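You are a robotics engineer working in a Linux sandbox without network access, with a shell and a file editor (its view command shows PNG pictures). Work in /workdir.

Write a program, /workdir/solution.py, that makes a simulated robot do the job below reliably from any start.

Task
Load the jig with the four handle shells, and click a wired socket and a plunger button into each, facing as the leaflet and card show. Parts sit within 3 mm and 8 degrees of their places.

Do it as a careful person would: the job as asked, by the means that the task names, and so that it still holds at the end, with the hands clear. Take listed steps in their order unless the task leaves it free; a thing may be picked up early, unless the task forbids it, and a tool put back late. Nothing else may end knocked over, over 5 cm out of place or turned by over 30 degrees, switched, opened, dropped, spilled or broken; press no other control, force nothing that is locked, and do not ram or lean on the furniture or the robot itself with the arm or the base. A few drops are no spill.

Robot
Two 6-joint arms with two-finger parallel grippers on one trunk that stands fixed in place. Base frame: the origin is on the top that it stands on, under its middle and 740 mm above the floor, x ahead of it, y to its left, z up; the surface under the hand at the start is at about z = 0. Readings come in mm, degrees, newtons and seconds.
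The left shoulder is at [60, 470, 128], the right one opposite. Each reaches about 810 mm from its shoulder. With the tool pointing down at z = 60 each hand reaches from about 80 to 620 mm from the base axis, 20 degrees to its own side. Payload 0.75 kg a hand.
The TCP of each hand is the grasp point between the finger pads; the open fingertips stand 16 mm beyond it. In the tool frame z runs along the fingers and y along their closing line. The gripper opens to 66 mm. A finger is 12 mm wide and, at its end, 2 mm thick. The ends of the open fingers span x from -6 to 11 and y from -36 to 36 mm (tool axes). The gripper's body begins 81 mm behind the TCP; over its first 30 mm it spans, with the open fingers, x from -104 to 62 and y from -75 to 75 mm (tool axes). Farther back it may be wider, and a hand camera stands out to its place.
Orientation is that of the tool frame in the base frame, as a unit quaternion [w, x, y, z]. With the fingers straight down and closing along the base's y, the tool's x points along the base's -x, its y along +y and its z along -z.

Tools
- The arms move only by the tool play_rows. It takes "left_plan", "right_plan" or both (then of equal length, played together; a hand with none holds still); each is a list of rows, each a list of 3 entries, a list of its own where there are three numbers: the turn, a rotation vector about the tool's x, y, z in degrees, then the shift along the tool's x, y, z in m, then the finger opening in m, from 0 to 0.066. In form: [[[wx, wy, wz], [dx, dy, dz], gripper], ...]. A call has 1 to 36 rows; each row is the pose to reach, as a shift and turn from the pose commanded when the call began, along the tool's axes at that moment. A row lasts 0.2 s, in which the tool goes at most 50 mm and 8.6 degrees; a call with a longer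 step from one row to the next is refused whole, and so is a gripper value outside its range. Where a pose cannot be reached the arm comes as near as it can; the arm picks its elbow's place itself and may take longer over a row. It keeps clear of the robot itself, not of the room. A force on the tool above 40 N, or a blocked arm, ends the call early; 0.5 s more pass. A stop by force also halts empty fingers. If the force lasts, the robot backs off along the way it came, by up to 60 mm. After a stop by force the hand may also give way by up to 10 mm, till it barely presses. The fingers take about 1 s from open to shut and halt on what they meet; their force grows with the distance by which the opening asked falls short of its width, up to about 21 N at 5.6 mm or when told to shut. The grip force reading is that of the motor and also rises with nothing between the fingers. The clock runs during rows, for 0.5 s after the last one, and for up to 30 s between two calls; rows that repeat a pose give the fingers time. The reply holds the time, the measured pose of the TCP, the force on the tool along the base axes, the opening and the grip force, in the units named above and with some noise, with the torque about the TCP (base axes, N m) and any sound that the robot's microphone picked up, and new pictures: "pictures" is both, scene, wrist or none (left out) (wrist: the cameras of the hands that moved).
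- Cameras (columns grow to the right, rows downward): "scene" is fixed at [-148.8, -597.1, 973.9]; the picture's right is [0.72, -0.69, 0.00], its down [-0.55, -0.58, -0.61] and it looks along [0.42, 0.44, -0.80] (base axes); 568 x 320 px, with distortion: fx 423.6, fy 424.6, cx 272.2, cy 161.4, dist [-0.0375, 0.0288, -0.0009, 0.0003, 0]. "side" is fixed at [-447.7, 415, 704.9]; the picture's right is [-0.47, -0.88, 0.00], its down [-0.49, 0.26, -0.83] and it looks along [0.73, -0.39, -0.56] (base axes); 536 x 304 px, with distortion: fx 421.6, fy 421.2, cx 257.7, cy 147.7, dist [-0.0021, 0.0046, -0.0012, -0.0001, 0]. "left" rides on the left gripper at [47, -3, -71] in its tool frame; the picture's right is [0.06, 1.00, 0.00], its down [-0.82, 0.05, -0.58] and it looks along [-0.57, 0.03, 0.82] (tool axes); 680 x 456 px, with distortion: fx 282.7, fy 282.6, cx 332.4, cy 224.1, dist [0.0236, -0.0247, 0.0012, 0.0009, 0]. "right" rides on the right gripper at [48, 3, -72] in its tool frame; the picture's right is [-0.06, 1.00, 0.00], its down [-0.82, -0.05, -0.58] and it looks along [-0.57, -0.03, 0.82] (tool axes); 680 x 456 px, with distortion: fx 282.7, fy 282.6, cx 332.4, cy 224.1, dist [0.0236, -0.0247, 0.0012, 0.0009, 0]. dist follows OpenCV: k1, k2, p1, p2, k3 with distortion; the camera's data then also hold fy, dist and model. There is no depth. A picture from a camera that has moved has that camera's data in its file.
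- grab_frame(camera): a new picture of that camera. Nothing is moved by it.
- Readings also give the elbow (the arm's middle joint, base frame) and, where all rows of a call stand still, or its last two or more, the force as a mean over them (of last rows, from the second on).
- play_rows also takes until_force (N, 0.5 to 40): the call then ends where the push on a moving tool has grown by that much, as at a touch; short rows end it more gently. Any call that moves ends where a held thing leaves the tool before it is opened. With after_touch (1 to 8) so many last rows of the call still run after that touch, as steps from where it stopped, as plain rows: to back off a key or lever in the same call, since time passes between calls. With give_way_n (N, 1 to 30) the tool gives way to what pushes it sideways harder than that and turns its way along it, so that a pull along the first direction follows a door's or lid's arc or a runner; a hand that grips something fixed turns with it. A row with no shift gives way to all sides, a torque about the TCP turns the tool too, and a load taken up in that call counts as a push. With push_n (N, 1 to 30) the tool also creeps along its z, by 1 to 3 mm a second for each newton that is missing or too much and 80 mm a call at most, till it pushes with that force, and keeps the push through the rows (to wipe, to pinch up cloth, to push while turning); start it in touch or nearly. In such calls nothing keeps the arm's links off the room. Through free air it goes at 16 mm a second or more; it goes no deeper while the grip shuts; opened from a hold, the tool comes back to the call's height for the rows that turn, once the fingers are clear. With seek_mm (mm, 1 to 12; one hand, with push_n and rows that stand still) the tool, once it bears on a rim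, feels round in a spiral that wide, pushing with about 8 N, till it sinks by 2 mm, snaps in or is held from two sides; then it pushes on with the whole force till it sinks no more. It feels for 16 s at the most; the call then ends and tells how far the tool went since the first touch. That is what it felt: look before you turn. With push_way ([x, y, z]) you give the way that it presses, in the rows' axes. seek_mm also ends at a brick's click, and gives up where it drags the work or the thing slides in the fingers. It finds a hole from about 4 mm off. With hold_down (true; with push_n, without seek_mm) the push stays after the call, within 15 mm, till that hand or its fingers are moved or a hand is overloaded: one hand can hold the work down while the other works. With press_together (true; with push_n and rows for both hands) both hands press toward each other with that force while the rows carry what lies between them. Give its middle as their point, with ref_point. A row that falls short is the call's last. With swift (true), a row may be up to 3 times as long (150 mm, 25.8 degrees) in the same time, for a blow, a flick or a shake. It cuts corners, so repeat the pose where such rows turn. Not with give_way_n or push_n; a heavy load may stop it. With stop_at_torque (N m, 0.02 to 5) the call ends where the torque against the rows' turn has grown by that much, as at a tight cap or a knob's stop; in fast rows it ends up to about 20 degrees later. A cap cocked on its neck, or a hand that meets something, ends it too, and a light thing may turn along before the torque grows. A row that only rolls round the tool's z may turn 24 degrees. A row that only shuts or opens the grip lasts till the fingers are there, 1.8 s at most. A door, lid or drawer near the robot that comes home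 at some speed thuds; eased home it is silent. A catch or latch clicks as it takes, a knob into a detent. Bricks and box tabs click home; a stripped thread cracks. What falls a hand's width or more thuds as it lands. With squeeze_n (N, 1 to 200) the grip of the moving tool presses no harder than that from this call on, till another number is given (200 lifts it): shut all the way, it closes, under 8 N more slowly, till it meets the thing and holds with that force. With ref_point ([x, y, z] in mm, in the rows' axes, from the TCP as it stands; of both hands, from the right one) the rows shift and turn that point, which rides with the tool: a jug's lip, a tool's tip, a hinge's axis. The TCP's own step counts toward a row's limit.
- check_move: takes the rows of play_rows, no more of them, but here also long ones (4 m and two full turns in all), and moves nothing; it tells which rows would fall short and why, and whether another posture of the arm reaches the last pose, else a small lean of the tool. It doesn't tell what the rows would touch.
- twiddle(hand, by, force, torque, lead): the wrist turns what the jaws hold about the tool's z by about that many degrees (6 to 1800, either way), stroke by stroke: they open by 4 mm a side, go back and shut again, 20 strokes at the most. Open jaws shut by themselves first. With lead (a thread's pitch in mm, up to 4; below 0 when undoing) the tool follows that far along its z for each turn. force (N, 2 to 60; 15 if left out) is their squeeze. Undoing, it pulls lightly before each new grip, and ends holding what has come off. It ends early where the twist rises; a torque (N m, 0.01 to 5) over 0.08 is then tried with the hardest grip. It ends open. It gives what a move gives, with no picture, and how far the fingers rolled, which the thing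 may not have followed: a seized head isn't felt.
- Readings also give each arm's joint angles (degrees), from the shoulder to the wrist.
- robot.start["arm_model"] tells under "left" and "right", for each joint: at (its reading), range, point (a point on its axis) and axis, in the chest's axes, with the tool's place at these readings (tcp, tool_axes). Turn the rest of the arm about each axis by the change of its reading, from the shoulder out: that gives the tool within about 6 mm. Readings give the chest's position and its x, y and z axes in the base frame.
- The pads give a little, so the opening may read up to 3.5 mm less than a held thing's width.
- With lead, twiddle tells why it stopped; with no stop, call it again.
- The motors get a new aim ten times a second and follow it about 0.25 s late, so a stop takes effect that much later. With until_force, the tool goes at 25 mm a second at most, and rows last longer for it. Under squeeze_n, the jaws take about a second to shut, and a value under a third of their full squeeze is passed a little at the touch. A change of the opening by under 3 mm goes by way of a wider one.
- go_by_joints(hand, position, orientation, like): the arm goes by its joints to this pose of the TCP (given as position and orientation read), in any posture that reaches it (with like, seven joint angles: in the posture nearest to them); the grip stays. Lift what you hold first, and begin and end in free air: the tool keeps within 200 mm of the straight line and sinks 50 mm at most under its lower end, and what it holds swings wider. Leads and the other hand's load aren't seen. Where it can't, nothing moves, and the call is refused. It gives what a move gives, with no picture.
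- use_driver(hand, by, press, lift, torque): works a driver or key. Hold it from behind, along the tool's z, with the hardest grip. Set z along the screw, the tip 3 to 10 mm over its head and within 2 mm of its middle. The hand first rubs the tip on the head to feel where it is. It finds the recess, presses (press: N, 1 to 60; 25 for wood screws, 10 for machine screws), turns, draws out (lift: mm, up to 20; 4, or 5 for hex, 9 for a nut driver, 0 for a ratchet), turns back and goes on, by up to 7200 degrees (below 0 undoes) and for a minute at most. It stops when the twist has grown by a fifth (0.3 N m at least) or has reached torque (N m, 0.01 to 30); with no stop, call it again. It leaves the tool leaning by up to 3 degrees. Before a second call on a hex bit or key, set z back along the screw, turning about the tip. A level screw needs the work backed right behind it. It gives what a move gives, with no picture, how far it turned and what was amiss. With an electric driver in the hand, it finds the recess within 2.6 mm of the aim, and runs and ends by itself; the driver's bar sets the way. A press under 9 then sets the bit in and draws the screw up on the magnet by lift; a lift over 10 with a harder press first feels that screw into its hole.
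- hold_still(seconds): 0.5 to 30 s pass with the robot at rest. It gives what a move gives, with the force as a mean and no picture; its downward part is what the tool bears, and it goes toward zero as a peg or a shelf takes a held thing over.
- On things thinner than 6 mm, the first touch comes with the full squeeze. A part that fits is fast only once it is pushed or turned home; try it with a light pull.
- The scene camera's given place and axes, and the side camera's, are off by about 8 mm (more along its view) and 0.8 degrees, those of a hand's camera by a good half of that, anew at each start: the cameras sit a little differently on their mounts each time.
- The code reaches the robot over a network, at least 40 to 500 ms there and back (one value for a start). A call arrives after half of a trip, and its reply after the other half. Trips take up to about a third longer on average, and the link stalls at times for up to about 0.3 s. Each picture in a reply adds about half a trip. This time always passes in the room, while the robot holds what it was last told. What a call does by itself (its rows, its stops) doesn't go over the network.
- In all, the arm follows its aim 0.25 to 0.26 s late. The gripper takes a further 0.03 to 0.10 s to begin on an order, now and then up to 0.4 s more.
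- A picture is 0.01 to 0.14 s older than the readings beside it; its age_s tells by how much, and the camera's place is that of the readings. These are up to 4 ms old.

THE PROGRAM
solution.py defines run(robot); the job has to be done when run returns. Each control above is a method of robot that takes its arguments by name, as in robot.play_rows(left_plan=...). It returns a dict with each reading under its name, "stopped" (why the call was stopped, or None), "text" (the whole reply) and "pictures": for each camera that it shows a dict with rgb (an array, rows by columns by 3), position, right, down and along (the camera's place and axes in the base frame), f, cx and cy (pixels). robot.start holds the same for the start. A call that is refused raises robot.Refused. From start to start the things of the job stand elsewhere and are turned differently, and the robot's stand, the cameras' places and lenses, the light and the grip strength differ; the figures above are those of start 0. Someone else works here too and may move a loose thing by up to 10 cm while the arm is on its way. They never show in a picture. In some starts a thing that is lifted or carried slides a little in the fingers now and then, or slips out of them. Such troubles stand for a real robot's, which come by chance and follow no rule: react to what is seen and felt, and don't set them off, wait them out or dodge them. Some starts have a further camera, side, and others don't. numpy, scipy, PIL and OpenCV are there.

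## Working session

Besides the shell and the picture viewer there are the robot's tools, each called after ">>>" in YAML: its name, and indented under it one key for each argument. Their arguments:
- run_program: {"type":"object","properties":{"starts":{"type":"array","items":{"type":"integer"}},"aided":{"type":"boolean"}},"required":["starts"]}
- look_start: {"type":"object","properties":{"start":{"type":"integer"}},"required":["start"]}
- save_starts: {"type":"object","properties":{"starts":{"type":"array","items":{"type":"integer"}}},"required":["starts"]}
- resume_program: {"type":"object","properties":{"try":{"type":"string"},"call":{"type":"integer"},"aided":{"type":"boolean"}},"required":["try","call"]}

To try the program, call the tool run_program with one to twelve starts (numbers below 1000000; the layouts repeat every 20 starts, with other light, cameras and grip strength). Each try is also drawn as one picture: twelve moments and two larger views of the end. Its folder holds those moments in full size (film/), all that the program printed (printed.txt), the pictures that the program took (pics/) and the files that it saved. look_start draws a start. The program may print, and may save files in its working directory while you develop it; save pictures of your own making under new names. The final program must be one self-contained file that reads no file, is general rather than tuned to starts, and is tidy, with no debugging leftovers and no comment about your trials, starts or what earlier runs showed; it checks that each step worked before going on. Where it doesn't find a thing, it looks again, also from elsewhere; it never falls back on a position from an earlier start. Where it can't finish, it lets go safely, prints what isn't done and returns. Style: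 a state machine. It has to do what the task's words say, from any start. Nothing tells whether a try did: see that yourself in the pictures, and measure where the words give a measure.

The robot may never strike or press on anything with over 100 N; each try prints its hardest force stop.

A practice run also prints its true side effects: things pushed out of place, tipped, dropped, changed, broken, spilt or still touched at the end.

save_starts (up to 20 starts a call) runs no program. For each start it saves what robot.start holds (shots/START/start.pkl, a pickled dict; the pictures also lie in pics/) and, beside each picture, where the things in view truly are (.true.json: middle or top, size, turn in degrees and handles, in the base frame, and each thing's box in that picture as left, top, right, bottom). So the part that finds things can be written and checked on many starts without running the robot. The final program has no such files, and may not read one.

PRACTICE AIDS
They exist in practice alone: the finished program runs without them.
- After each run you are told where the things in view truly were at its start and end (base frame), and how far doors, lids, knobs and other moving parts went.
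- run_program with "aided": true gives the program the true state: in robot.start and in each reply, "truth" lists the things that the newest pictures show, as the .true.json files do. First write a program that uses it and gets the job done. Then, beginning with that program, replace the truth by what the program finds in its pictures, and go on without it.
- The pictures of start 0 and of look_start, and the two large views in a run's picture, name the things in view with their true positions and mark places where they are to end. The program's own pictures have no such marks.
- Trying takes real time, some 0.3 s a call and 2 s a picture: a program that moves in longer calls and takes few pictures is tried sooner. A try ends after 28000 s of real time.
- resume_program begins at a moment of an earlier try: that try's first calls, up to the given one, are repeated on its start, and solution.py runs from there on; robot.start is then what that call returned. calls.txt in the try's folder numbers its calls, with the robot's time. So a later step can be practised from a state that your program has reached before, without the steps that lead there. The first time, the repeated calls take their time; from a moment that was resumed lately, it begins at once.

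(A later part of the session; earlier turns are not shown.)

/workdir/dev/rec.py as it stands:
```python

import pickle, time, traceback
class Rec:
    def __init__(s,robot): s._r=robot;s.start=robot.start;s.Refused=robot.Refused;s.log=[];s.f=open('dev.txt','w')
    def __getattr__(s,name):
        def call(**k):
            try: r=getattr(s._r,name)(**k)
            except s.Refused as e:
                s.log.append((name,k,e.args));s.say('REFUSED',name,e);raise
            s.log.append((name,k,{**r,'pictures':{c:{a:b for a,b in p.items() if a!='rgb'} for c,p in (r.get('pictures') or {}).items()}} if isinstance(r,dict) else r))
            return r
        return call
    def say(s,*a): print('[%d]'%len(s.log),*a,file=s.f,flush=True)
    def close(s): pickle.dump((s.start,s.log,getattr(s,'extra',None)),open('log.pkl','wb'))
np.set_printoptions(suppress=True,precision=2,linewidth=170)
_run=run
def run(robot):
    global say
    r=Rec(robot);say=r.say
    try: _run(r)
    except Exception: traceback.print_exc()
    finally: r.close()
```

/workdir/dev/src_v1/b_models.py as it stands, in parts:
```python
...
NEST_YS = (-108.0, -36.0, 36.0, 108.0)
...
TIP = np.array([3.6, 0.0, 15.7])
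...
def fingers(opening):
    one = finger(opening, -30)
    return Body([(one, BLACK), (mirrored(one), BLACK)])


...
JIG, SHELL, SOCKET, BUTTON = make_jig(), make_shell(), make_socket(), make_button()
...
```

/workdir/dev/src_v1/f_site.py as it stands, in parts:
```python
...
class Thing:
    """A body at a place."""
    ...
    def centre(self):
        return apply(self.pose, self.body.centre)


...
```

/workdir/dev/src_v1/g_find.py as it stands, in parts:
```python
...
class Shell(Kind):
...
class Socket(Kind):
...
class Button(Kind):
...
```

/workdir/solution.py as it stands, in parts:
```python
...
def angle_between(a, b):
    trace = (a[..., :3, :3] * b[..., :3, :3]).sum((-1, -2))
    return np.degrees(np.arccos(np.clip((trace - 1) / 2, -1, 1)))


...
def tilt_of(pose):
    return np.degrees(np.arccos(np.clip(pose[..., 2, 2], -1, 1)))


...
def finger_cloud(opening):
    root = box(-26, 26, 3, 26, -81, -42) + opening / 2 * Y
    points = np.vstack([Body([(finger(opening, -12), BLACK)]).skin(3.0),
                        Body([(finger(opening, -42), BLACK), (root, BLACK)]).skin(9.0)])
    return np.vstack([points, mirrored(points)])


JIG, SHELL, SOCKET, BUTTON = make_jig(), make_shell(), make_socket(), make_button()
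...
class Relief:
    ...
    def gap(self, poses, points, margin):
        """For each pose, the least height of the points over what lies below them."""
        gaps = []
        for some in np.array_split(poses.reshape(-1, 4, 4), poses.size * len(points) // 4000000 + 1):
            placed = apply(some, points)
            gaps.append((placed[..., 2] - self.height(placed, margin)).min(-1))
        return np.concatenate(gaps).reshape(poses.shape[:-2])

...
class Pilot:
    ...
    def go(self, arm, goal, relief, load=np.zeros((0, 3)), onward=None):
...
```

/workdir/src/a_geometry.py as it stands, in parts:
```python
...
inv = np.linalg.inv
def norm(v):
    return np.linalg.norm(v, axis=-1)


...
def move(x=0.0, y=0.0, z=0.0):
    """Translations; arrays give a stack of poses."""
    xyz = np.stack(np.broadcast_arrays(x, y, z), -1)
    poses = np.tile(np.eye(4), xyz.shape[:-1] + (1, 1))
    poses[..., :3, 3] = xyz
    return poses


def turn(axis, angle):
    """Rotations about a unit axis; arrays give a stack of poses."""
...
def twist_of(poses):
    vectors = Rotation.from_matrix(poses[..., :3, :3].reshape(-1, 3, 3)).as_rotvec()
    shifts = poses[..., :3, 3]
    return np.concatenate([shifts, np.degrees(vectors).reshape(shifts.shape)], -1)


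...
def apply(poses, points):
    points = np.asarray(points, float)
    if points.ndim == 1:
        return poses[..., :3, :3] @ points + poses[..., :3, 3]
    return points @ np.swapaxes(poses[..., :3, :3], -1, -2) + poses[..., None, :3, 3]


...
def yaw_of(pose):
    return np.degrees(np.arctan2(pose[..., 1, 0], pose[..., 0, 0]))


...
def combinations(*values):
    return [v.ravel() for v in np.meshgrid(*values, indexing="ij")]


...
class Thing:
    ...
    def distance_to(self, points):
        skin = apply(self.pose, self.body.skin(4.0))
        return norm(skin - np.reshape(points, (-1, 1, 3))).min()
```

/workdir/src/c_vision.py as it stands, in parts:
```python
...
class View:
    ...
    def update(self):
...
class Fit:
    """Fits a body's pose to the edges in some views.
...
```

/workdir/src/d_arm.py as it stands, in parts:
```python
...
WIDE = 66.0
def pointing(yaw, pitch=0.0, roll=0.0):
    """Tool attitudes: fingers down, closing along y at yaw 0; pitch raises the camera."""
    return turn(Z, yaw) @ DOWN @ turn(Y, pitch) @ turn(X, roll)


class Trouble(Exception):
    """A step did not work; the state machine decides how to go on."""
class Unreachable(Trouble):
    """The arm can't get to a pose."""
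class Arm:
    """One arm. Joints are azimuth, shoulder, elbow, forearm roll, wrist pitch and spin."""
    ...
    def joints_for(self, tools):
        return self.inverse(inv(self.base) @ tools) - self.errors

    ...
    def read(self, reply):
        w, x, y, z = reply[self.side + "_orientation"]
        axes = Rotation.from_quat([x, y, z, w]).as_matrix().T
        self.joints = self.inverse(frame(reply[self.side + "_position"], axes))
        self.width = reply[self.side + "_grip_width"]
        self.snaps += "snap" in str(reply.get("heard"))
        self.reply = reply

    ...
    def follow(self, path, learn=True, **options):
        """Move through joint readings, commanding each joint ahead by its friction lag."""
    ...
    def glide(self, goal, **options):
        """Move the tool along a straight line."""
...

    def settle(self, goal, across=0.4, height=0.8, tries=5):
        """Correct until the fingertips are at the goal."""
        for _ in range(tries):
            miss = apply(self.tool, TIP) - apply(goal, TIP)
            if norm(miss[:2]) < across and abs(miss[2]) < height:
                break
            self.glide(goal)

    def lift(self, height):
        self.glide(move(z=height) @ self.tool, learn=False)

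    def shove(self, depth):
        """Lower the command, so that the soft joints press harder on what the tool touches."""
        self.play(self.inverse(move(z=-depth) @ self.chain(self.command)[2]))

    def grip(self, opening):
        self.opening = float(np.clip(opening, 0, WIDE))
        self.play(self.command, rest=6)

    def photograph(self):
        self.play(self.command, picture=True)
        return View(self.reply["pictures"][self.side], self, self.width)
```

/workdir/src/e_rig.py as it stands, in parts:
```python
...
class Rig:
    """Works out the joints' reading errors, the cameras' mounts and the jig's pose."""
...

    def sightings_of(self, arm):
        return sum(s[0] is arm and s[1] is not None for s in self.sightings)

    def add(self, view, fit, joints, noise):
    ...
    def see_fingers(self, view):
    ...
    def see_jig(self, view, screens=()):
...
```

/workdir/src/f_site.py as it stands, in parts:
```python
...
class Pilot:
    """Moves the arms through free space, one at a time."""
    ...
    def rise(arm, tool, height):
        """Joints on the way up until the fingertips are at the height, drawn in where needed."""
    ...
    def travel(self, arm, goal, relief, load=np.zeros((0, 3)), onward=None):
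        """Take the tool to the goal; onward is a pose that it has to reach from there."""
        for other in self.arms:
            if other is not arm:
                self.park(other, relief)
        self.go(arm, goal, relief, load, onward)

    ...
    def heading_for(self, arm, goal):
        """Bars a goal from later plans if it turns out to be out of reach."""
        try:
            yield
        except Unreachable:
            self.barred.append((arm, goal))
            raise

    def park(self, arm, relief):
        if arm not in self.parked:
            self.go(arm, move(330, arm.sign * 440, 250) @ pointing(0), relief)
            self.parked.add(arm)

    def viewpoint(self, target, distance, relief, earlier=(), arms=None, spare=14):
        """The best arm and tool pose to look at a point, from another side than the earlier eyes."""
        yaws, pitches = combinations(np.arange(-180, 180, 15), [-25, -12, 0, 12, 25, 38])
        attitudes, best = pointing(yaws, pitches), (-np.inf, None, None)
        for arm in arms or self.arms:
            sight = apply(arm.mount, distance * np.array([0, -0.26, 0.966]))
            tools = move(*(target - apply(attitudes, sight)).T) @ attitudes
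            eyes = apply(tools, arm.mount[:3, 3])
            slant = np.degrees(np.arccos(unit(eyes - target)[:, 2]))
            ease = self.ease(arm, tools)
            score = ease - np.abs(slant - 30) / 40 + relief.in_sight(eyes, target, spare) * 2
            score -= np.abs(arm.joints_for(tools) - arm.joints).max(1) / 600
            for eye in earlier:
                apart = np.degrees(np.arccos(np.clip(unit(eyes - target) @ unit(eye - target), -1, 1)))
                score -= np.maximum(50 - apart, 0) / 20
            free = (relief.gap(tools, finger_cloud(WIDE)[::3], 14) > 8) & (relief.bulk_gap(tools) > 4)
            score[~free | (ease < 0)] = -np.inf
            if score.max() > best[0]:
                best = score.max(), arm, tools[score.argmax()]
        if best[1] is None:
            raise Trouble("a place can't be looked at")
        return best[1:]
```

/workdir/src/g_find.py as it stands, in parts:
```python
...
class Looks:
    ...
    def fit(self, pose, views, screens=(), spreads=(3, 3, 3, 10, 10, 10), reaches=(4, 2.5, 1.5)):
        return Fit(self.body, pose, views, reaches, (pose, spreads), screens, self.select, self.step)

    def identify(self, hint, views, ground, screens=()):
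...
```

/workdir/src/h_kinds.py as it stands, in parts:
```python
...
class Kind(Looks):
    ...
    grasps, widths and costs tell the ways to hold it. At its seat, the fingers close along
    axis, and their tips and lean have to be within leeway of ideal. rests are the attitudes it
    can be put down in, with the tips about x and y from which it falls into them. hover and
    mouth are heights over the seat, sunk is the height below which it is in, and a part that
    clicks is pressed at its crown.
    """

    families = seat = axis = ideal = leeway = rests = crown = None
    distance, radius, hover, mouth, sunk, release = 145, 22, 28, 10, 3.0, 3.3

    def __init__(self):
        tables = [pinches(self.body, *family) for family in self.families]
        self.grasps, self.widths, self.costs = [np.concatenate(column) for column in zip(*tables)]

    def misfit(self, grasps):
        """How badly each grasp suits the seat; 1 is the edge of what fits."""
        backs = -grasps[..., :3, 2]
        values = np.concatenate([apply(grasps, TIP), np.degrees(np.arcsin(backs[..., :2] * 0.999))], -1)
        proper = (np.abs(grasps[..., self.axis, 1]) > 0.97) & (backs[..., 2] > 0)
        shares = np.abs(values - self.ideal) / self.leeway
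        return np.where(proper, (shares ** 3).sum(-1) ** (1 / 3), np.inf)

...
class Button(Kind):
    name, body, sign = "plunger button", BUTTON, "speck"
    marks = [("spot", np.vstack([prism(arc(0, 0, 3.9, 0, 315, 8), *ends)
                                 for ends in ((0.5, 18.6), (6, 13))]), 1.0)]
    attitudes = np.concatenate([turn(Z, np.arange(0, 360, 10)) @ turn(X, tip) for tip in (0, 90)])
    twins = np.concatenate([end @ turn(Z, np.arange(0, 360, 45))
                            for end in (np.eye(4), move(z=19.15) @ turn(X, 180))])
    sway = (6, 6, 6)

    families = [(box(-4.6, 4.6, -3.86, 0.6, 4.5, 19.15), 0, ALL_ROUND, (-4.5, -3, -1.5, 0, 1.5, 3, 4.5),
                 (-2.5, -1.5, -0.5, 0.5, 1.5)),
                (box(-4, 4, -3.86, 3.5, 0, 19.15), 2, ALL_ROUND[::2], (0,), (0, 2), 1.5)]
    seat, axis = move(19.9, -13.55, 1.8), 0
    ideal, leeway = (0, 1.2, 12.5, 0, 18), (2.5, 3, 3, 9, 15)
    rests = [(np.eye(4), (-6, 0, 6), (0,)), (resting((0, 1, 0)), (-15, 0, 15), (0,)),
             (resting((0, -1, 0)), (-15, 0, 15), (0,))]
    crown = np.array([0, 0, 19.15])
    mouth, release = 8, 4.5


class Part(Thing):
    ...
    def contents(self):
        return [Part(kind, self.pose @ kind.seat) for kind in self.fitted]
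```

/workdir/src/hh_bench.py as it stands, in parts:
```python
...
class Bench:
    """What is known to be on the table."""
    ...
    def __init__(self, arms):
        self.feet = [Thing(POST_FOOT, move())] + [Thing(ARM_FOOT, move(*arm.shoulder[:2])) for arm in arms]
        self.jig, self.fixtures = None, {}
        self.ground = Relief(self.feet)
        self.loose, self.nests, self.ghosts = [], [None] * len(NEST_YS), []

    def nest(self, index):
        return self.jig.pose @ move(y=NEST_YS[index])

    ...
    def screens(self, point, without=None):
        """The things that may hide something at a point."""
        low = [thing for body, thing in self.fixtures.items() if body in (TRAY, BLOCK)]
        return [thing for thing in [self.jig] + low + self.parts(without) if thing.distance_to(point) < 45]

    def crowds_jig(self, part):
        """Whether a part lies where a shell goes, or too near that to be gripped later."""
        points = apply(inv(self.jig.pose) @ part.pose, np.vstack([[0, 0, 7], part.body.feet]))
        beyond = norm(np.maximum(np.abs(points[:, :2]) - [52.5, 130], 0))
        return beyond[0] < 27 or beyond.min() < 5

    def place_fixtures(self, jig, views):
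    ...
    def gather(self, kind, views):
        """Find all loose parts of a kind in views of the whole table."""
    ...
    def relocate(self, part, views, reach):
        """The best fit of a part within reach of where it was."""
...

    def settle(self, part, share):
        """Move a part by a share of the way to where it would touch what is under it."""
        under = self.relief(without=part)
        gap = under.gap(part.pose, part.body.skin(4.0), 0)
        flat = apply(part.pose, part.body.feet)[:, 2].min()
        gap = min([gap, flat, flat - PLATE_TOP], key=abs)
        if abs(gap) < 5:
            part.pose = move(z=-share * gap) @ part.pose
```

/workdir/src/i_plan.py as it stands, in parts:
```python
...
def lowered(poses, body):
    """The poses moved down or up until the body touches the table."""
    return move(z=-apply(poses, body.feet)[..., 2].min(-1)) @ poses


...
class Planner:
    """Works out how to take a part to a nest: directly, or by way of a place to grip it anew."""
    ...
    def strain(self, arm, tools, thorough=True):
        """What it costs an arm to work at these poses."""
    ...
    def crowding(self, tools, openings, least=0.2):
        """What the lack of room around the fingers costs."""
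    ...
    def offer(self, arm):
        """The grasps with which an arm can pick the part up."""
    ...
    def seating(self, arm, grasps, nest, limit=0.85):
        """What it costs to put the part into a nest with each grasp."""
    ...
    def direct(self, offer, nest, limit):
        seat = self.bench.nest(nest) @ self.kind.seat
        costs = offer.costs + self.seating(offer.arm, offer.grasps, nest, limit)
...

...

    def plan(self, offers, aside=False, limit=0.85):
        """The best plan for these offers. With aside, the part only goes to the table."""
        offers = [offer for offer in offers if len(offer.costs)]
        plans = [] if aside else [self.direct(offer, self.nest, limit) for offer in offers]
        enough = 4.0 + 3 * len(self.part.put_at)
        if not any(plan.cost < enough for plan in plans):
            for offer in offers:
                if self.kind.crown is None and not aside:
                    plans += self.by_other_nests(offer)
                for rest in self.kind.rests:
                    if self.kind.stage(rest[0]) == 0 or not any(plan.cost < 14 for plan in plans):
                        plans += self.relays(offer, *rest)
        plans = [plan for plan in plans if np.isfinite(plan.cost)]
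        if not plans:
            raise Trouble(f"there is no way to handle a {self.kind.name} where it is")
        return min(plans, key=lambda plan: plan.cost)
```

```bash
cd /workdir && mv src/i_plan.py src/j_plan.py && mv src/hh_bench.py src/i_bench.py && python - <<'E'
def sub(f,a,b):
    s=open(f).read();assert s.count(a)==1,(f,a,s.count(a));open(f,'w').write(s.replace(a,b))
sub('src/g_find.py','''        return Fit(self.body, pose, views, reaches, (pose, spreads), screens, self.select, self.step)
''','''        return Fit(self.body, pose, views, reaches, (pose, spreads), screens, self.select, self.step,
                   0.6 if len(views) > 1 else 0.01)
''')
sub('src/j_plan.py','''    def plan(self, offers''','''    def likely_arms(self):
        """The arm that will probably pick the part up, or both if neither seems able to."""
        offers = [offer for offer in map(self.offer, self.pilot.arms) if len(offer.costs)]
        costs = [min(self.direct(offer, self.nest, 0.85).cost, 8 + offer.costs.min()) for offer in offers]
        return [offers[np.argmin(costs)].arm] if offers else self.pilot.arms

    def plan(self, offers''')
E
cat > src/k_job.py <<'E'
# --------------------------------------------------------------------------- the job

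# Tool poses from which a hand camera sees its half of the table: x, y, z, yaw and pitch.
STATIONS = ((320, 340, 250, -90, 15), (360, 460, 250, -90, 0), (440, 380, 250, 180, 30),
            (360, 180, 250, 150, 30), (280, 60, 250, 150, 15), (320, 60, 250, 30, 30),
            (40, 180, 250, 0, 30), (-40, 180, 250, 30, 0))
DITHER = ((0, 0), (0, 0), (0, 0.7), (0, -0.7), (0.8, 0), (-0.8, 0))
MOST_SURVEYS, MOST_FAILURES, MOST_STEPS = 7, 7, 500


class Job:
    """The state machine: each state is a method that does one step and returns the next state."""

    def __init__(self, robot):
        self.robot = robot
        self.arms = [Arm(robot, side) for side in ("left", "right")]
        self.rig, self.pilot, self.bench = Rig(self.arms), Pilot(self.arms), Bench(self.arms)
        self.kinds = [Shell(), Socket(), Button()]
        self.random = np.random.default_rng(0)
        self.surveys = self.inspections = 0
        # The part at hand, its nest, whether it only goes aside, and its pose in the fingers.
        self.part = self.nest = self.aside = self.plan = self.held = self.seat = None

    def run(self):
        state = self.survey
        for _ in range(MOST_STEPS):
            say('==', state.__name__, self.part and self.part.kind.name, self.nest, self.plan and self.plan.arm.side)  # DEV
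            try:
                state = state()
            except (Trouble, self.robot.Refused) as trouble:
                print(f"{state.__name__}: {trouble}")
                say('TROUBLE', trouble)  # DEV
                state = self.recover
            if state is None:
                break
        self.finish()

    # ----------------------------------------------------------------------- looking

    def view_of(self, point, distance, earlier=(), arms=None, spare=14):
        """A picture of a point, from another side than the earlier ones."""
        relief = self.bench.relief()
        for choice in (arms, arms, None, None):
            with contextlib.suppress(Unreachable):
                arm, tool = self.pilot.viewpoint(point, distance, relief, [view.eye for view in earlier],
                                                 choice, spare)
                if arm.opening < WIDE:
                    self.pilot.clear(arm)
                    arm.grip(WIDE)
                self.pilot.travel(arm, tool, relief)
                return arm.photograph()
        raise Trouble("a place can't be looked at")

    def tour(self, arm):
        """Pictures of an arm's half of the table. The first tour also calibrates on the fingers."""
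        views, relief = [], self.bench.relief()
        for x, y, z, yaw, pitch in STATIONS:
            dx, dy, turned = self.random.uniform(-25, 25, 3) * (self.surveys > 1)
            tool = move(x + dx, arm.sign * y + dy, z) @ pointing(arm.sign * yaw + turned, pitch)
            with contextlib.suppress(Unreachable):
                self.pilot.travel(arm, tool, relief)
                if not views and self.surveys == 1:
                    arm.grip(14)
                    self.rig.see_fingers(arm.photograph())
                if arm.opening < WIDE:
                    arm.grip(WIDE)
                views.append(arm.photograph())
        for view in views[3:] + views[:3]:
            if self.rig.sightings_of(arm, fingers=True) < 4:
                self.rig.see_fingers(view)
        return views

    def calibrate(self, views):
        """Calibrate on the jig, from afar and then from nearby. Returns the added views."""
        rest = views
        for _ in range(3):
            rest = [view for view in rest if self.rig.see_jig(view) is None]
        if min(self.rig.sightings_of(arm) for arm in self.arms) < 2:
            raise Trouble("the jig isn't seen well enough")
        for view in views:
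            view.update()
        self.bench.place_fixtures(self.rig.jig, views)
        close = []
        for arm in self.arms[::-1]:
            for y in (-20, 40, 100):
                with contextlib.suppress(Trouble):
                    point = apply(self.rig.jig, [0, arm.sign * y, 0])
                    close.append(self.view_of(point, 165, close[-2:], [arm]))
                    self.rig.see_jig(close[-1])
        say('rig', self.rig.values, [(self.rig.sightings_of(a), self.rig.sightings_of(a, True)) for a in self.arms])  # DEV
        return close

    def survey(self):
        """Look at the whole table and find all that is loose on it."""
        self.surveys += 1
        self.part, bench = None, self.bench
        views = [view for arm in self.arms for view in self.tour(arm)]
        if bench.jig is None:
            views += self.calibrate(views)
        else:
            places = [ghost for _, ghost in bench.ghosts[-2:]] + [bench.nest(k)[:3, 3] for k in (0, 3)]
            for place in places:
                with contextlib.suppress(Trouble):
                    views.append(self.view_of(place, 220, views[-1:]))
        for view in views:
            view.update()
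        bench.place_fixtures(self.rig.jig, views)
        before, bench.loose = bench.loose, []
        for kind in self.kinds:
            bench.gather(kind, views)
        for part, old in itertools.product(bench.loose, before):
            if part.kind is old.kind and norm(part.centre - old.centre) < 20:
                part.failures, part.put_at, part.fitted = old.failures, old.put_at, old.fitted
        for t in bench.fixtures.values(): say('  fixture', t.centre, round(yaw_of(t.pose)))  # DEV
        for p in bench.loose: say('  part', p.kind.name, brief(p))  # DEV
        return self.choose

    def wanting(self, kind):
        """The nests that still want a part of this kind."""
        if kind.crown is None:
            return [k for k, shell in enumerate(self.bench.nests) if shell is None]
        return [k for k, shell in enumerate(self.bench.nests) if shell and kind not in shell.fitted]

    def choose(self):
        """Shells come first, then sockets, then buttons; what is in their way goes aside."""
        bench = self.bench
        self.part = self.plan = None
        if bench.jig is None:
            return self.survey if self.surveys < MOST_SURVEYS else None
        usable = [part for part in bench.loose if part.failures < MOST_FAILURES]
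        for kind in self.kinds:
            nests, parts = self.wanting(kind), [part for part in usable if part.kind is kind]
            if nests and not parts and self.surveys < MOST_SURVEYS:
                return self.survey
            if not nests or not parts:
                continue
            for part in usable if kind.crown is None else ():
                if part.kind.crown is not None and bench.crowds_jig(part) and part.failures < 3:
                    rank = sum(other.kind is part.kind and other.centre[1] > part.centre[1] for other in usable)
                    self.part, self.nest, self.aside = part, max(len(NEST_YS) - 1 - rank, 0), True
                    return self.look
            middle = np.mean([part.centre for part in parts], 0)
            self.nest = max(nests, key=lambda k: norm(bench.nest(k)[:3, 3] - middle) - 60 * bench.misses[k])
            seat = bench.nest(self.nest)[:3, 3]
            self.part = min(parts, key=lambda part: abs(part.centre[1] - seat[1]) + 150 * part.failures
                            - 600 * bench.crowds_jig(part))
            self.aside = False
            return self.look
        return self.inspect

    def look(self):
        """Find the chosen part exactly, in close views."""
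        part, bench, views = self.part, self.bench, []
        kind, arms = part.kind, Planner(bench, self.pilot, part, self.nest).likely_arms()
        for wanted in (None, 0.5, 0.42, 0.3):
            views.append(self.view_of(part.centre, kind.distance, views, arms, kind.radius))
            fit = wanted and bench.relocate(part, views, 30 + int(3 * kind.blur))
            if fit: say('  look', brief(Thing(part.body, fit.pose)), 'score %.2f n %d' % (fit.score, fit.count), 'moved', twist_of(inv(part.pose) @ fit.pose))  # DEV
            if fit and fit.score > wanted:
                part.pose = fit.pose
                bench.settle(part, 0.5)
                bench.refine(part, views)
                return self.pick
            if len(views) == 3 and not fit:
                break
        return self.search

    def search(self):
        """The part is not where it was: look around there, and failing that everywhere."""
        part, views = self.part, []
        part.failures += 1
        for _ in range(3):
            views.append(self.view_of(part.centre, 250, views))
        fit = self.bench.relocate(part, views, 150)
        if fit is not None and norm(apply(fit.pose, part.body.centre) - part.centre) > 15:
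            part.pose = fit.pose
            return self.choose
        self.bench.loose.remove(part)
        self.bench.ghosts.append((part.kind, part.centre))
        return self.survey if self.surveys < MOST_SURVEYS else self.choose

    def see_held(self):
        """Find the part between the fingers, where it may have slid. Returns the picture."""
        arm, part = self.plan.arm, self.part
        view = arm.photograph()
        if arm.width < self.plan.width / 2 - 0.5:
            raise Trouble(f"the {part.kind.name} is no longer in the fingers")
        closing = np.abs(self.held[1, :3])
        spreads = np.r_[0.7 - 0.45 * closing, 0.8 + 2.2 * closing]
        fit = part.kind.fit(arm.tool @ self.held, [view], (), spreads, (6, 4, 2.5, 1.5))
        first = fit.score  # DEV
        if fit.score < 0.45:
            along, out, turned = combinations((-3, 0, 3), (-2, 1, 4), (-14, 0, 14))
            slides = move(along, 0, out) @ move(*TIP) @ turn(Y, turned) @ move(*-TIP)
            fits = [part.kind.fit(arm.tool @ slide @ self.held, [view], (), spreads) for slide in slides]
            other = max(fits, key=Fit.merit)
            fit = other if other.score > fit.score + 0.08 else fit
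        say('  held %.2f %.2f n %d w %.1f' % (first, fit.score, fit.count, arm.width), twist_of(inv(arm.tool @ self.held) @ fit.pose), 'tip', apply(inv(fit.pose) @ arm.tool, TIP))  # DEV
        if fit.score > 0.3:
            self.held = inv(arm.tool) @ fit.pose
        part.pose = arm.tool @ self.held
        return view

    def see_nest(self, view, nest):
        """Where a nest lies in a view; this takes out what the calibration misses there."""
        jig = self.bench.jig.pose
        fit = Fit(JIG, jig, [view], (7, 4, 2.5, 2), (jig, (1, 1, 0.4, 0.1, 0.1, 0.15)),
                  self.bench.parts(), jig_edges, 6, 0.01)
        say('  jig %.2f n %d' % (fit.score, fit.count), twist_of(inv(self.bench.nest(nest)) @ fit.pose @ move(y=NEST_YS[nest])))  # DEV
        return (fit.pose if fit.score > 0.45 and fit.count > 40 else jig) @ move(y=NEST_YS[nest])

E
python - <<'E'
def sub(f,a,b):
    s=open(f).read();assert s.count(a)==1,(f,a,s.count(a));open(f,'w').write(s.replace(a,b))
sub('/workdir/src/e_rig.py','''    def sightings_of(self, arm):
        return sum(s[0] is arm and s[1] is not None for s in self.sightings)
''','''    def sightings_of(self, arm, fingers=False):
        return sum(s[0] is arm and (s[1] is None) == fingers for s in self.sightings)
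''')
sub('/workdir/src/f_site.py','raise Trouble("a place can\'t be looked at")','raise Unreachable("a place can\'t be looked at")')
sub('/workdir/src/f_site.py','''    def park(self''','''    def clear(self, arm):
        """Raise the fingertips above all parts."""
        if apply(arm.tool, TIP)[2] < 60:
            arm.follow(self.rise(arm, arm.tool, 70)[1:])

    def park(self''')
sub('/workdir/src/i_bench.py','[None] * len(NEST_YS), []\n','[None] * len(NEST_YS), []\n        self.misses = [0] * len(NEST_YS)\n')
sub('/workdir/src/i_bench.py','''    def settle(self''','''    def refine(self, part, views):
        """Correct the poses of a part's loose neighbours from views of it."""
        for other in self.loose:
            if other is not part and other.distance_to(part.centre) < 30 + part.kind.radius:
                fit = other.kind.fit(other.pose, views, self.screens(other.centre, other), reaches=(7, 4, 2.5, 1.5))
                if fit.score > 0.45 and fit.count > 40:
                    other.pose = fit.pose

    def settle(self''')
E
```

```text
(no output)
```

```bash
cd /workdir && cat >> src/k_job.py <<'E'
    def see_shell(self, view, nest, spreads):
        """A nest's pose in a view, and the fit of the shell in it."""
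        place, shell = self.see_nest(view, nest), self.bench.nests[nest]
        screens = [self.bench.jig] + self.bench.parts(without=shell) + shell.contents()
        fit = shell.kind.fit(place, [view], screens, spreads)
        say('  shell %.2f n %d' % (fit.score, fit.count), twist_of(inv(place) @ fit.pose))  # DEV
        return place, fit

    def sits_well(self, nest):
        """Whether the shell of a nest is seen in it, from one side or another."""
        views = []
        for _ in range(3):
            views.append(self.view_of(apply(self.bench.nest(nest), SHELL.centre), 170, views, None, 45))
            place, fit = self.see_shell(views[-1], nest, (1.5, 1.5, 0.7, 1.5, 1.5, 1.5))
            if fit.score > 0.36 and (np.abs(twist_of(inv(place) @ fit.pose)) < (2, 2, 2, 3.5, 2.5, 3)).all():
                return True
        return False

    # ----------------------------------------------------------------------- handling

    def pick(self):
        part, bench = self.part, self.bench
        planner = Planner(bench, self.pilot, part, self.nest)
        self.plan = plan = planner.plan(map(planner.offer, self.arms), self.aside)
        say('  plan', told(plan, part))  # DEV
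        arm, kind = plan.arm, part.kind
        self.pilot.clear(arm)
        arm.grip(plan.opening)
        goal = part.pose @ plan.grasp
        self.pilot.travel(arm, goal @ move(z=-kind.hover - 12), bench.relief(), onward=goal)
        arm.glide(goal @ move(z=6 - kind.hover))
        fit = kind.fit(part.pose, [arm.photograph()], bench.screens(part.centre, part),
                       (0.5, 0.5, 0.5, 0.8, 0.8, 0.8), (8, 5, 3, 2, 1.5))
        say('  hover %.2f n %d' % (fit.score, fit.count), apply(fit.pose, part.body.centre) - part.centre, twist_of(inv(part.pose) @ fit.pose)[3:])  # DEV
        if fit.score < 0.3:
            raise Trouble(f"the {kind.name} is not where it was")
        part.pose = fit.pose
        goal = part.pose @ plan.grasp
        with self.pilot.heading_for(arm, goal):
            arm.glide(goal @ move(z=-0.6 * kind.hover))
            arm.settle(goal @ move(z=-0.4 * kind.hover), 0.8, 1.5, 3)
            for back in (0.22 * kind.hover, 2.5, 0):
                arm.glide(goal @ move(z=-back), learn=back > 3)
            arm.settle(goal, 0.9, 0.7, 2, learn=False)
        miss = twist_of(move(*-TIP) @ inv(goal) @ arm.tool @ move(*TIP))
        if norm(miss[:3]) > 0.12 * kind.radius + 0.5:
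            raise Trouble(f"the fingers don't get around the {kind.name}")
        arm.grip(0)
        say('  grasp miss', miss[:3], 'width', arm.width)  # DEV
        if not plan.width - 3 < arm.width < plan.width + 1.2:
            arm.grip(max(plan.opening, arm.width + 5))
            raise Trouble(f"the {kind.name} is not gripped as it should be")
        self.held = inv(plan.grasp @ move(miss[0], 0, miss[2]))
        arm.lift(8)
        self.pilot.clear(arm)
        self.see_held()
        return self.carry

    def carry(self):
        """Take the part over its place, which is planned anew if the grip no longer suits it."""
        part, plan, bench = self.part, self.plan, self.bench
        grasp = inv(self.held)
        planner = Planner(bench, self.pilot, part, self.nest)
        if not planner.still_suits(plan, grasp):
            offer = Offer(plan.arm, grasp[None], [plan.width], np.array([plan.opening]), np.zeros(1))
            self.plan = plan = planner.plan([offer], self.aside, 1.3)
            say('  replan', told(plan, part))  # DEV
        goal = plan.place @ grasp
        load = apply(self.held, part.body.feet)
        self.pilot.travel(plan.arm, move(z=part.kind.hover) @ goal, planner.relief, load, goal)
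        return self.set_down if plan.nest is None else self.insert

    def let_go(self, spare):
        """Open the fingers by so much and draw them back."""
        arm = self.plan.arm
        self.part.pose, self.held = arm.tool @ self.held, None
        arm.grip(arm.width + spare)
        arm.glide(move(z=4) @ arm.tool @ move(z=-self.part.kind.hover / 2), learn=False)

    def set_down(self):
        """Put the part on the table, to grip it anew."""
        arm, part, kind = self.plan.arm, self.part, self.part.kind
        self.see_held()
        goal = self.plan.place @ inv(self.held)
        hand = apply(goal, fingers(round(arm.width)).corners)[:, 2].min()
        goal = move(z=max(-hand, 0)) @ goal
        for height in (14, 7, 3, 0.5, -0.8):
            arm.glide(move(z=height) @ goal, learn=height > 2)
        say('  down', twist_of(inv(self.plan.place) @ arm.tool @ self.held)[:3])  # DEV
        self.let_go(max(self.plan.opening - arm.width, 8))
        rests = [move(*part.pose[:2, 3]) @ turn(Z, yaw) @ lowered(rest[0], part.body)
                 for rest in kind.rests for yaw in range(0, 360, 3)]
        part.pose = rests[angle_between(np.array(rests), part.pose).argmin()]
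        part.put_at.append(part.centre)
        part.failures += len(part.put_at) > 3
        return self.choose if self.aside or len(part.put_at) > 3 else self.look

    def aim(self):
        """Find the held part and its seat in one picture."""
        view, kind, nest = self.see_held(), self.part.kind, self.plan.nest
        if kind.crown is None:
            self.seat = self.see_nest(view, nest)
        else:
            place, fit = self.see_shell(view, nest, (0.2, 0.2, 0.05, 0.05, 0.05, 0.2))
            self.seat = (fit.pose if fit.score > 0.28 else place) @ kind.seat
        if kind.misfit(inv(self.held)) > 1.4:
            raise Trouble(f"the {kind.name} has slid too far in the fingers")
        return self.seat @ inv(self.held)

    def insert(self):
        """Lower the part into its seat; where it lands on a rim, lift it and aim again."""
        arm, kind = self.plan.arm, self.part.kind
        snaps, goal = arm.snaps, self.aim()
        with self.pilot.heading_for(arm, goal):
            for height in np.linspace(kind.hover, kind.mouth + 2, 4)[1:]:
                arm.glide(move(z=height) @ goal)
            for offset in DITHER:
                self.aim()
                goal = self.seat @ move(*offset) @ inv(self.held)
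                arm.settle(move(z=kind.mouth) @ goal, 0.4, 1.8)
                for height in np.linspace(kind.mouth, -1, 5)[1:]:
                    say('   at', twist_of(inv(self.seat) @ arm.tool @ self.held)[:3], arm.snaps - snaps)  # DEV
                    arm.glide(move(z=height) @ goal, learn=height > 0.6 * kind.mouth)
                for _ in range(kind.shoves):
                    say('   at', twist_of(inv(self.seat) @ arm.tool @ self.held)[:3], arm.snaps - snaps)  # DEV
                    if arm.snaps == snaps:
                        arm.shove(2.5)
                say('   end', twist_of(inv(self.seat) @ arm.tool @ self.held)[:3], arm.snaps - snaps)  # DEV
                if arm.snaps > snaps or (inv(self.seat) @ arm.tool @ self.held)[2, 3] < kind.sunk:
                    self.let_go(kind.release)
                    if kind.crown is None:
                        return self.check_shell
                    return self.clicked if arm.snaps > snaps else self.press
                arm.glide(move(z=kind.mouth + 4) @ goal, learn=False)
        self.bench.misses[self.plan.nest] += 1
        raise Trouble(f"the {kind.name} doesn't go into its place")

    def press(self):
        """Push the part home with the closed fingers, until it is heard to click."""
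        arm, kind = self.plan.arm, self.part.kind
        snaps, attitude = arm.snaps, self.seat @ self.plan.grasp
        goal = move(*(apply(self.seat, kind.crown) - apply(attitude, TIP))) @ attitude
        arm.glide(move(z=18) @ goal, learn=False)
        arm.grip(0)
        for offset in DITHER[1:4]:
            aim = move(*self.seat[:3, :2] @ offset) @ goal
            arm.glide(move(z=11) @ aim)
            arm.settle(move(z=6) @ aim, 0.7, 1.5, 3)
            for height in (2, -1.5):
                arm.glide(move(z=height) @ aim, learn=False)
            for _ in range(5):
                say('   press', apply(inv(self.seat) @ arm.tool, TIP), arm.snaps - snaps)  # DEV
                if arm.snaps > snaps:
                    break
                arm.shove(3)
            arm.glide(move(z=18) @ aim, learn=False)
            if arm.snaps > snaps:
                return self.clicked
        raise Trouble(f"the {kind.name} doesn't click")

    def clicked(self):
        self.bench.loose.remove(self.part)
        self.bench.nests[self.plan.nest].fitted.append(self.part.kind)
        return self.choose

    def check_shell(self):
        """A shell that only waits in another nest stays among the loose parts."""
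        bench, part, nest = self.bench, self.part, self.plan.nest
        part.pose = bench.nest(nest)
        if nest != self.nest:
            part.put_at.append(part.centre)
            return self.look
        bench.loose.remove(part)
        bench.nests[nest] = part
        if not self.sits_well(nest):
            self.unseat(nest)
        return self.choose

    def unseat(self, nest):
        shell, self.bench.nests[nest] = self.bench.nests[nest], None
        print(f"the shell doesn't sit in nest {nest + 1}")
        shell.failures += 1
        self.bench.loose.append(shell)

    def inspect(self):
        """At the end, see that all shells still sit in their nests."""
        self.inspections += 1
        amiss = [k for k, shell in enumerate(self.bench.nests) if shell and not self.sits_well(k)]
        for nest in amiss:
            self.unseat(nest)
        return self.choose if amiss and self.inspections < 4 else None

    def recover(self):
        """After trouble: rise, put down what is still held, and choose again."""
        part = self.part
        if part is not None:
            part.failures += 1
        if self.held is not None:
            arm = self.plan.arm
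            arm.grip(0)
            part.pose = arm.tool @ self.held
            if arm.width < self.plan.width / 2 - 0.5:
                part.pose, self.held = lowered(part.pose, part.body), None
            elif part.failures > MOST_FAILURES + 1:
                self.put_down_here()
        for arm in self.arms:
            self.pilot.clear(arm)
        if self.held is None:
            return self.choose
        self.aside, self.plan = True, self.plan._replace(place=None)
        return self.carry

    def put_down_here(self):
        """Lower the held part onto whatever is below it, and let go."""
        arm = self.plan.arm
        with contextlib.suppress(Trouble):
            points = np.vstack([apply(self.held, self.part.body.feet), finger_cloud(round(arm.width))])
            arm.lift(1 - self.bench.relief(without=self.part).gap(arm.tool, points, 1))
        self.let_go(8)

    def finish(self):
        """Let go, move the hands clear and tell what isn't done."""
        with contextlib.suppress(Trouble, self.robot.Refused):
            if self.held is not None:
                self.put_down_here()
        for arm in self.arms:
            with contextlib.suppress(Trouble, self.robot.Refused):
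                self.pilot.clear(arm)
                self.pilot.park(arm, self.bench.relief())
        missing = [f"nest {k + 1} has no {kind.name}" for k, shell in enumerate(self.bench.nests)
                   for kind in self.kinds if shell is None or kind not in [shell.kind] + shell.fitted]
        print("Not done: " + "; ".join(missing) if missing else "All four shells are loaded and fitted.")


def run(robot):
    Job(robot).run()
E
python - <<'E'
def sub(f,a,b):
    s=open(f).read();assert s.count(a)==1,(f,a,s.count(a));open(f,'w').write(s.replace(a,b))
sub('/workdir/src/d_arm.py','def settle(self, goal, across=0.4, height=0.8, tries=5):','def settle(self, goal, across, height, tries=5, learn=True):')
sub('/workdir/src/d_arm.py','''                break
            self.glide(goal)
''','''                break
            self.glide(goal, learn=learn)
''')
sub('/workdir/src/h_kinds.py','''    distance, radius, hover, mouth, sunk, release = 145, 22, 28, 10, 3.0, 3.3
''','''    distance, radius, hover, mouth, sunk, release, shoves = 145, 22, 28, 10, 3.6, 3.3, 1
''')
sub('/workdir/src/h_kinds.py','    mouth, release = 8, 4.5\n','    mouth, sunk, release, shoves = 8, 2.2, 4.5, 3\n')
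sub('/workdir/src/j_plan.py','''    def likely_arms''','''    def still_suits(self, plan, grasp):
        """Whether a plan can be kept with the grasp as it turned out."""
        if plan.place is None:
            return False
        if plan.nest is not None:
            return np.isfinite(self.seating(plan.arm, grasp[None], plan.nest, 1.3))[0]
        tools = (plan.place @ grasp)[None]
        return np.isfinite(self.strain(plan.arm, tools) + self.crowding(tools, [plan.opening], -1.5))[0]

    def likely_arms''')
E
cat >> dev/rec.py <<'E'
def brief(t): return '%s y%.0f up %s'%(t.centre.round(1),yaw_of(t.pose),t.pose[2,:3])
def told(p,part):
    g=p.grasp;return '%s cost %.1f w %.1f/%.1f tip %s back %s camx %s slant %.0f/%.0f -> nest %s %s ease %.2f'%(p.arm.side,p.cost,p.width,p.opening,apply(g,TIP).round(1),-g[:3,2],g[:3,0].round(1),180-tilt_of(part.pose@g),180-tilt_of(p.place@g),p.nest,brief(Thing(part.body,p.place)),p.arm.joints_for(p.place@g)[2])
E
cat > build.sh <<'E'
#!/bin/bash
# ./build.sh dev | final
cd /workdir
if [ "$1" = final ]; then cat src/[a-y]_*.py | grep -v '# DEV$' > solution.py; else cat src/[a-y]_*.py dev/rec.py > solution.py; fi
python -m py_compile solution.py && rm -rf __pycache__ && wc -l solution.py
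E
chmod +x build.sh; ./build.sh dev; python -m pyflakes solution.py 2>&1 | head
```

```text
2136 solution.py
python3.13: No module named pyflakes
```

```bash
cd /workdir/dev && cat > p1.py <<'E'
from v7 import *
exec(open('rec.py').read().split('def brief')[1].join(['def brief','']))
def world(run):
    arms,rig,S,C,T=survey(run);b=Bench(arms);t=time.time();b.place_fixtures(rig.jig,S);K=[Shell(),Socket(),Button()]
    for k in K: b.gather(k,S)
    print(run,'jig',rig.jig[:2,3],round(yaw_of(rig.jig)),len(b.fixtures),len(b.loose),'%.0fs'%(time.time()-t))
    return arms,b,K
if __name__=='__main__':
  for run in sys.argv[1:]:
    arms,b,K=world(run);pilot=Pilot(arms)
    for k in K:
        for nest,p in enumerate(sorted([p for p in b.loose if p.kind is k],key=lambda p:p.centre[1])):
            print(k.name[:6],brief(p),'crowds',b.crowds_jig(p),'nest',nest)
            for step in range(4):
                t=time.time();pl=Planner(b,pilot,p,nest)
                try: plan=pl.plan(map(pl.offer,arms))
                except Trouble as e: print('    ',e);break
                print('    ',told(plan,p),'%.1fs'%(time.time()-t));p.pose=plan.place;p.put_at.append(p.centre)
                if plan.nest==nest: break
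                if plan.nest is None:
                    rests=[move(*p.pose[:2,3])@turn(Z,y)@lowered(r[0],p.body) for r in k.rests for y in range(0,360,3)];p.pose=rests[angle_between(np.array(rests),p.pose).argmin()]
            b.loose.remove(p)
            if k.crown is None: p.pose=b.nest(nest);b.nests[nest]=p
E
timeout 500 python p1.py 012_start23 012_start39 2>&1 | cut -c1-210
```

```text
012_start23 jig [319.51  57.07] 0 4 12 15s
handle [182.6 147.5  12.6] y-33 up [ 0. -0.  1.] crowds False nest 0
     left cost 0.4 w 44.1/53.6 tip [-5.3  0.  15.5] back [-0.26 -0.    0.97] camx [1.  0.  0.3] slant 15/15 -> nest 0 [320.  -50.9  23.5] y0 up [0. 0. 1.] ease 41.43 0.2s
handle [402.1 211.9  20.7] y-27 up [-0.15 -0.07  0.99] crowds False nest 1
     left cost 0.1 w 44.1/53.6 tip [-5.   0.  15.5] back [-0. -0.  1.] camx [-1.  0. -0.] slant 10/0 -> nest 1 [319.7  21.1  23.5] y0 up [0. 0. 1.] ease 57.87 0.1s
handle [579.9 377.2  15.9] y-77 up [-0.   -0.02  1.  ] crowds False nest 2
     left cost 0.1 w 44.1/53.6 tip [-5.   0.  15.5] back [-0. -0.  1.] camx [-1.  0. -0.] slant 1/0 -> nest 2 [319.5  93.1  23.5] y0 up [0. 0. 1.] ease 78.10 0.1s
handle [275.8 387.5  23.2] y2 up [ 0.   -0.02  1.  ] crowds False nest 3
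     left cost 0.1 w 44.1/53.6 tip [-4.9  0.  15.5] back [ 0.13 -0.    0.99] camx [-1.   0.   0.1] slant 7/8 -> nest 3 [319.2 165.1  23.5] y0 up [0. 0. 1.] ease 89.00 0.1s
wired  [ 249.6 -258.     6.8] y-77 up [-0.37 -0.26 -0.89] crowds False nest 0
     right cost 16.9 w 12.1/21.6 tip [-1.1  0.   7.3] back [-0.61 -0.   -0.79] camx [ 0.8  0.  -0.6] slant 21/45 -> nest None [ 248.4 -264.5   17.1] y156 up [-0.99  0.   -0.14] ease 127.02 0.2s
     right cost 6.4 w 4.5/14.0 tip [-25.7  13.   17.8] back [-0.79 -0.    0.61] camx [-0.6  0.  -0.8] slant 37/40 -> nest None [ 246.8 -315.    12.9] y168 up [-0.22  0.    0.98] ease 108.69 0.3s
     right cost 0.7 w 12.1/21.6 tip [-1.1  0.   6.7] back [ 0.13 -0.    0.99] camx [ 1.   0.  -0.1] slant 22/8 -> nest 0 [329.3 -46.3  19.6] y0 up [0. 0. 1.] ease 57.69 0.1s
wired  [ 205.8 -119.6    1.1] y116 up [0.54 0.1  0.84] crowds False nest 1
     right cost 2.2 w 12.1/21.6 tip [-1.   0.   6.6] back [-0. -0.  1.] camx [1. 0. 0.] slant 33/0 -> nest 1 [329.   25.7  19.6] y0 up [0. 0. 1.] ease 36.66 0.1s
wired  [488.2 -73.8   9. ] y169 up [0.84 0.13 0.52] crowds False nest 2
     right cost 4.8 w 12.1/21.6 tip [-2.6  0.   5.3] back [ 0.97 -0.    0.26] camx [-0.3  0.   1. ] slant 18/34 -> nest None [178.2 -54.9   5.8] y-24 up [0.66 0.   0.75] ease 88.48 0.2s
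     left cost 0.7 w 12.1/21.6 tip [-1.1  0.   6.7] back [ 0.13 -0.    0.99] camx [-1.   0.   0.1] slant 22/8 -> nest 2 [328.8  97.7  19.6] y0 up [0. 0. 1.] ease 68.53 0.1s
wired  [492.  -67.6   2.6] y151 up [0.49 0.1  0.87] crowds False nest 3
     left cost 4.9 w 12.1/21.6 tip [-1.8  0.   7.2] back [ 0.87 -0.    0.5 ] camx [ 0.5  0.  -0.9] slant 31/19 -> nest None [463.1 100.3   5.8] y48 up [0.66 0.   0.75] ease 43.38 0.4s
     left cost 0.7 w 12.1/21.6 tip [-1.1  0.   6.7] back [ 0.13 -0.    0.99] camx [ 1.   0.  -0.1] slant 22/8 -> nest 3 [328.5 169.7  19.6] y0 up [0. 0. 1.] ease 85.75 0.1s
plunge [ 235.8 -187.     8.9] y172 up [0.01 0.02 1.  ] crowds False nest 0
     right cost 0.6 w 9.2/18.7 tip [ 0.   1.7 12.5] back [0.   0.26 0.97] camx [-0.  -1.   0.3] slant 14/15 -> nest 0 [339.9 -64.4  21.4] y0 up [0. 0. 1.] ease 47.54 0.2s
plunge [ 215.4 -158.5    8.6] y-86 up [ 0.01 -0.05  1.  ] crowds False nest 1
     right cost 3.1 w 9.2/18.7 tip [ 0.  -0.1 12.1] back [0.   0.13 0.99] camx [ 0.   1.  -0.1] slant 10/8 -> nest 1 [339.6   7.6  21.4] y0 up [0. 0. 1.] ease 29.51 0.1s
plunge [470.    4.3   9.5] y-134 up [0.03 0.   1.  ] crowds False nest 2
     left cost 3.7 w 9.2/18.7 tip [-0.  -2.7 10. ] back [-0.   -0.26  0.97] camx [-0.  -1.  -0.3] slant 15/15 -> nest None [478.  132.    9.6] y-24 up [0. 0. 1.] ease 44.08 0.2s
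     left cost 0.6 w 9.2/18.7 tip [ 0.   1.7 12.5] back [0.   0.26 0.97] camx [-0.  -1.   0.3] slant 15/15 -> nest 2 [339.3  79.6  21.4] y0 up [0. 0. 1.] ease 85.78 0.1s
plunge [423.3  98.1   9.4] y-89 up [0.01 0.01 1.  ] crowds False nest 3
     left cost 0.6 w 9.2/18.7 tip [ 0.   1.7 12.5] back [0.   0.26 0.97] camx [ 0.   1.  -0.3] slant 14/15 -> nest 3 [339.1 151.6  21.4] y0 up [0. 0. 1.] ease 97.82 0.1s
012_start39 jig [174.83 -41.82] 0 4 12 13s
handle [-97.1  74.4  22.8] y-109 up [0.07 0.33 0.94] crowds False nest 0
     left cost 3.1 w 44.1/53.6 tip [-5.1  0.  15.5] back [-0.13 -0.    0.99] camx [1.  0.  0.1] slant 22/8 -> nest 2 [174.7  -5.8  23.5] y0 up [0. 0. 1.] ease 70.01 0.2s
     right cost 0.0 w 44.1/53.6 tip [-5.   0.  15.5] back [-0. -0.  1.] camx [-1.  0. -0.] slant 0/0 -> nest 0 [ 175.7 -149.8   23.5] y0 up [0. 0. 1.] ease 107.70 0.1s
handle [272.9  85.6  18.9] y-48 up [-0.1  -0.11  0.99] crowds False nest 1
     left cost 2.6 w 44.1/53.6 tip [-5.   0.  15.5] back [-0. -0.  1.] camx [-1.  0. -0.] slant 9/0 -> nest 2 [174.7  -5.8  23.5] y0 up [0. 0. 1.] ease 67.58 0.4s
     left cost 3.3 w 44.1/53.6 tip [-5.   0.  12.5] back [-0. -0.  1.] camx [1. 0. 0.] slant 0/0 -> nest None [302.   65.9  13.5] y-96 up [0. 0. 1.] ease 76.03 0.5s
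     left cost 3.1 w 44.1/53.6 tip [-5.   0.  12.5] back [-0. -0.  1.] camx [-1.  0. -0.] slant 0/0 -> nest None [522.1 330.   13.5] y24 up [0. 0. 1.] ease 70.13 0.5s
     left cost 2.9 w 44.1/53.6 tip [-5.   0.  12.5] back [-0. -0.  1.] camx [1. 0. 0.] slant 0/0 -> nest None [521.9 263.9  13.5] y-144 up [0. 0. 1.] ease 60.39 0.3s
handle [222.  236.8  23.2] y-113 up [0.   0.01 1.  ] crowds False nest 2
     left cost 0.0 w 44.1/53.6 tip [-5.   0.  15.5] back [-0. -0.  1.] camx [-1.  0. -0.] slant 1/0 -> nest 2 [174.7  -5.8  23.5] y0 up [0. 0. 1.] ease 67.58 0.1s
handle [416.2 250.3  13.5] y68 up [ 0.01 -0.06  1.  ] crowds False nest 3
     left cost 0.1 w 44.1/53.6 tip [-5.   0.  15.5] back [-0. -0.  1.] camx [-1.  0. -0.] slant 4/0 -> nest 3 [174.1  66.2  23.5] y0 up [0. 0. 1.] ease 87.94 0.1s
wired  [ 225.  -455.     2.2] y113 up [0.49 0.03 0.87] crowds False nest 0
     right cost 0.8 w 12.1/21.6 tip [-1.1  0.   6.8] back [ 0.26 -0.    0.97] camx [-1.   0.   0.3] slant 15/15 -> nest 0 [ 185.  -145.2   19.6] y0 up [0. 0. 1.] ease 100.51 0.1s
wired  [ 345.5 -336.3    2.2] y128 up [0.5  0.06 0.86] crowds False nest 1
     right cost 3.5 w 12.1/21.6 tip [-0.6  0.   4. ] back [ 0.5  -0.    0.87] camx [ 0.9  0.  -0.5] slant 4/1 -> nest None [ 328.7 -325.4    2.1] y0 up [0.49 0.   0.87] ease 115.02 0.2s
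     right cost 3.8 w 12.1/21.6 tip [-0.6  0.   4. ] back [ 0.5  -0.    0.87] camx [ 0.9  0.  -0.5] slant 1/1 -> nest None [ 336.3 -279.     2.1] y72 up [0.49 0.   0.87] ease 107.36 0.2s
     right cost 3.8 w 12.1/21.6 tip [-0.6  0.   4. ] back [ 0.5  -0.    0.87] camx [ 0.9  0.  -0.5] slant 1/1 -> nest None [ 306.4 -156.9    2.1] y24 up [0.49 0.   0.87] ease 93.10 0.2s
     right cost 3.8 w 12.1/21.6 tip [-0.2  0.   3.9] back [ 0.38 -0.    0.92] camx [-0.9  0.   0.4] slant 7/7 -> nest None [306.7  26.8   2.1] y120 up [0.49 0.   0.87] ease 44.59 0.2s
wired  [ 316.9 -213.5    1.4] y42 up [0.48 0.   0.88] crowds False nest 2
     right cost 0.8 w 12.1/21.6 tip [-1.1  0.   6.8] back [ 0.26 -0.    0.97] camx [-1.   0.   0.3] slant 14/15 -> nest 2 [184.   -1.2  19.6] y0 up [0. 0. 1.] ease 64.42 0.1s
wired  [ 287.7 -101.6    1.9] y14 up [0.51 0.03 0.86] crowds False nest 3
     right cost 1.1 w 12.1/21.6 tip [-1.1  0.   6.7] back [ 0.13 -0.    0.99] camx [ 1.   0.  -0.1] slant 23/8 -> nest 3 [183.4  70.8  19.6] y0 up [0. 0. 1.] ease 40.29 0.1s
plunge [ 87.6 -91.6   9.8] y-178 up [-0.02  0.    1.  ] crowds False nest 0
     right cost 1.9 w 9.2/18.7 tip [ 0.   0.2 12.9] back [0.   0.26 0.97] camx [ 0.   1.  -0.3] slant 15/15 -> nest 0 [ 195.6 -163.2   21.4] y0 up [0. 0. 1.] ease 98.05 0.1s
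plunge [195.4 -83.6  19.9] y-140 up [ 0.01 -0.02  1.  ] crowds True nest 1
     right cost 3.8 w 9.2/18.7 tip [-0.  -4.9 13.9] back [-0.   -0.13  0.99] camx [0.  1.  0.1] slant 6/7 -> nest None [ 302.  -132.     9.6] y24 up [0. 0. 1.] ease 95.15 0.4s
     right cost 0.6 w 9.2/18.7 tip [ 0.   1.7 12.5] back [0.   0.26 0.97] camx [-0.  -1.   0.3] slant 15/15 -> nest 1 [195.1 -91.2  21.4] y0 up [0. 0. 1.] ease 78.08 0.2s
plunge [261.2 -78.9   3. ] y-73 up [ 0.2  -0.97 -0.17] crowds False nest 2
     left cost 8.7 w 9.2/18.7 tip [-0.  -3.2  7.3] back [-0.   -0.79  0.61] camx [0.  0.6 0.8] slant 49/46 -> nest None [301.8 -89.   10. ] y168 up [ 0.   -0.1   0.99] ease 72.26 0.3s
     right cost 0.6 w 9.2/18.7 tip [ 0.   1.7 12.5] back [0.   0.26 0.97] camx [-0.  -1.   0.3] slant 15/15 -> nest 2 [194.6 -19.2  21.4] y0 up [0. 0. 1.] ease 54.63 0.2s
plunge [319.7  -9.7   9.3] y17 up [0.05 0.1  0.99] crowds False nest 3
     left cost 0.5 w 9.2/18.7 tip [ 0.   1.7 12.5] back [0.   0.26 0.97] camx [ 0.   1.  -0.3] slant 10/15 -> nest 3 [194.   52.8  21.4] y0 up [0. 0. 1.] ease 96.53 0.2s
```

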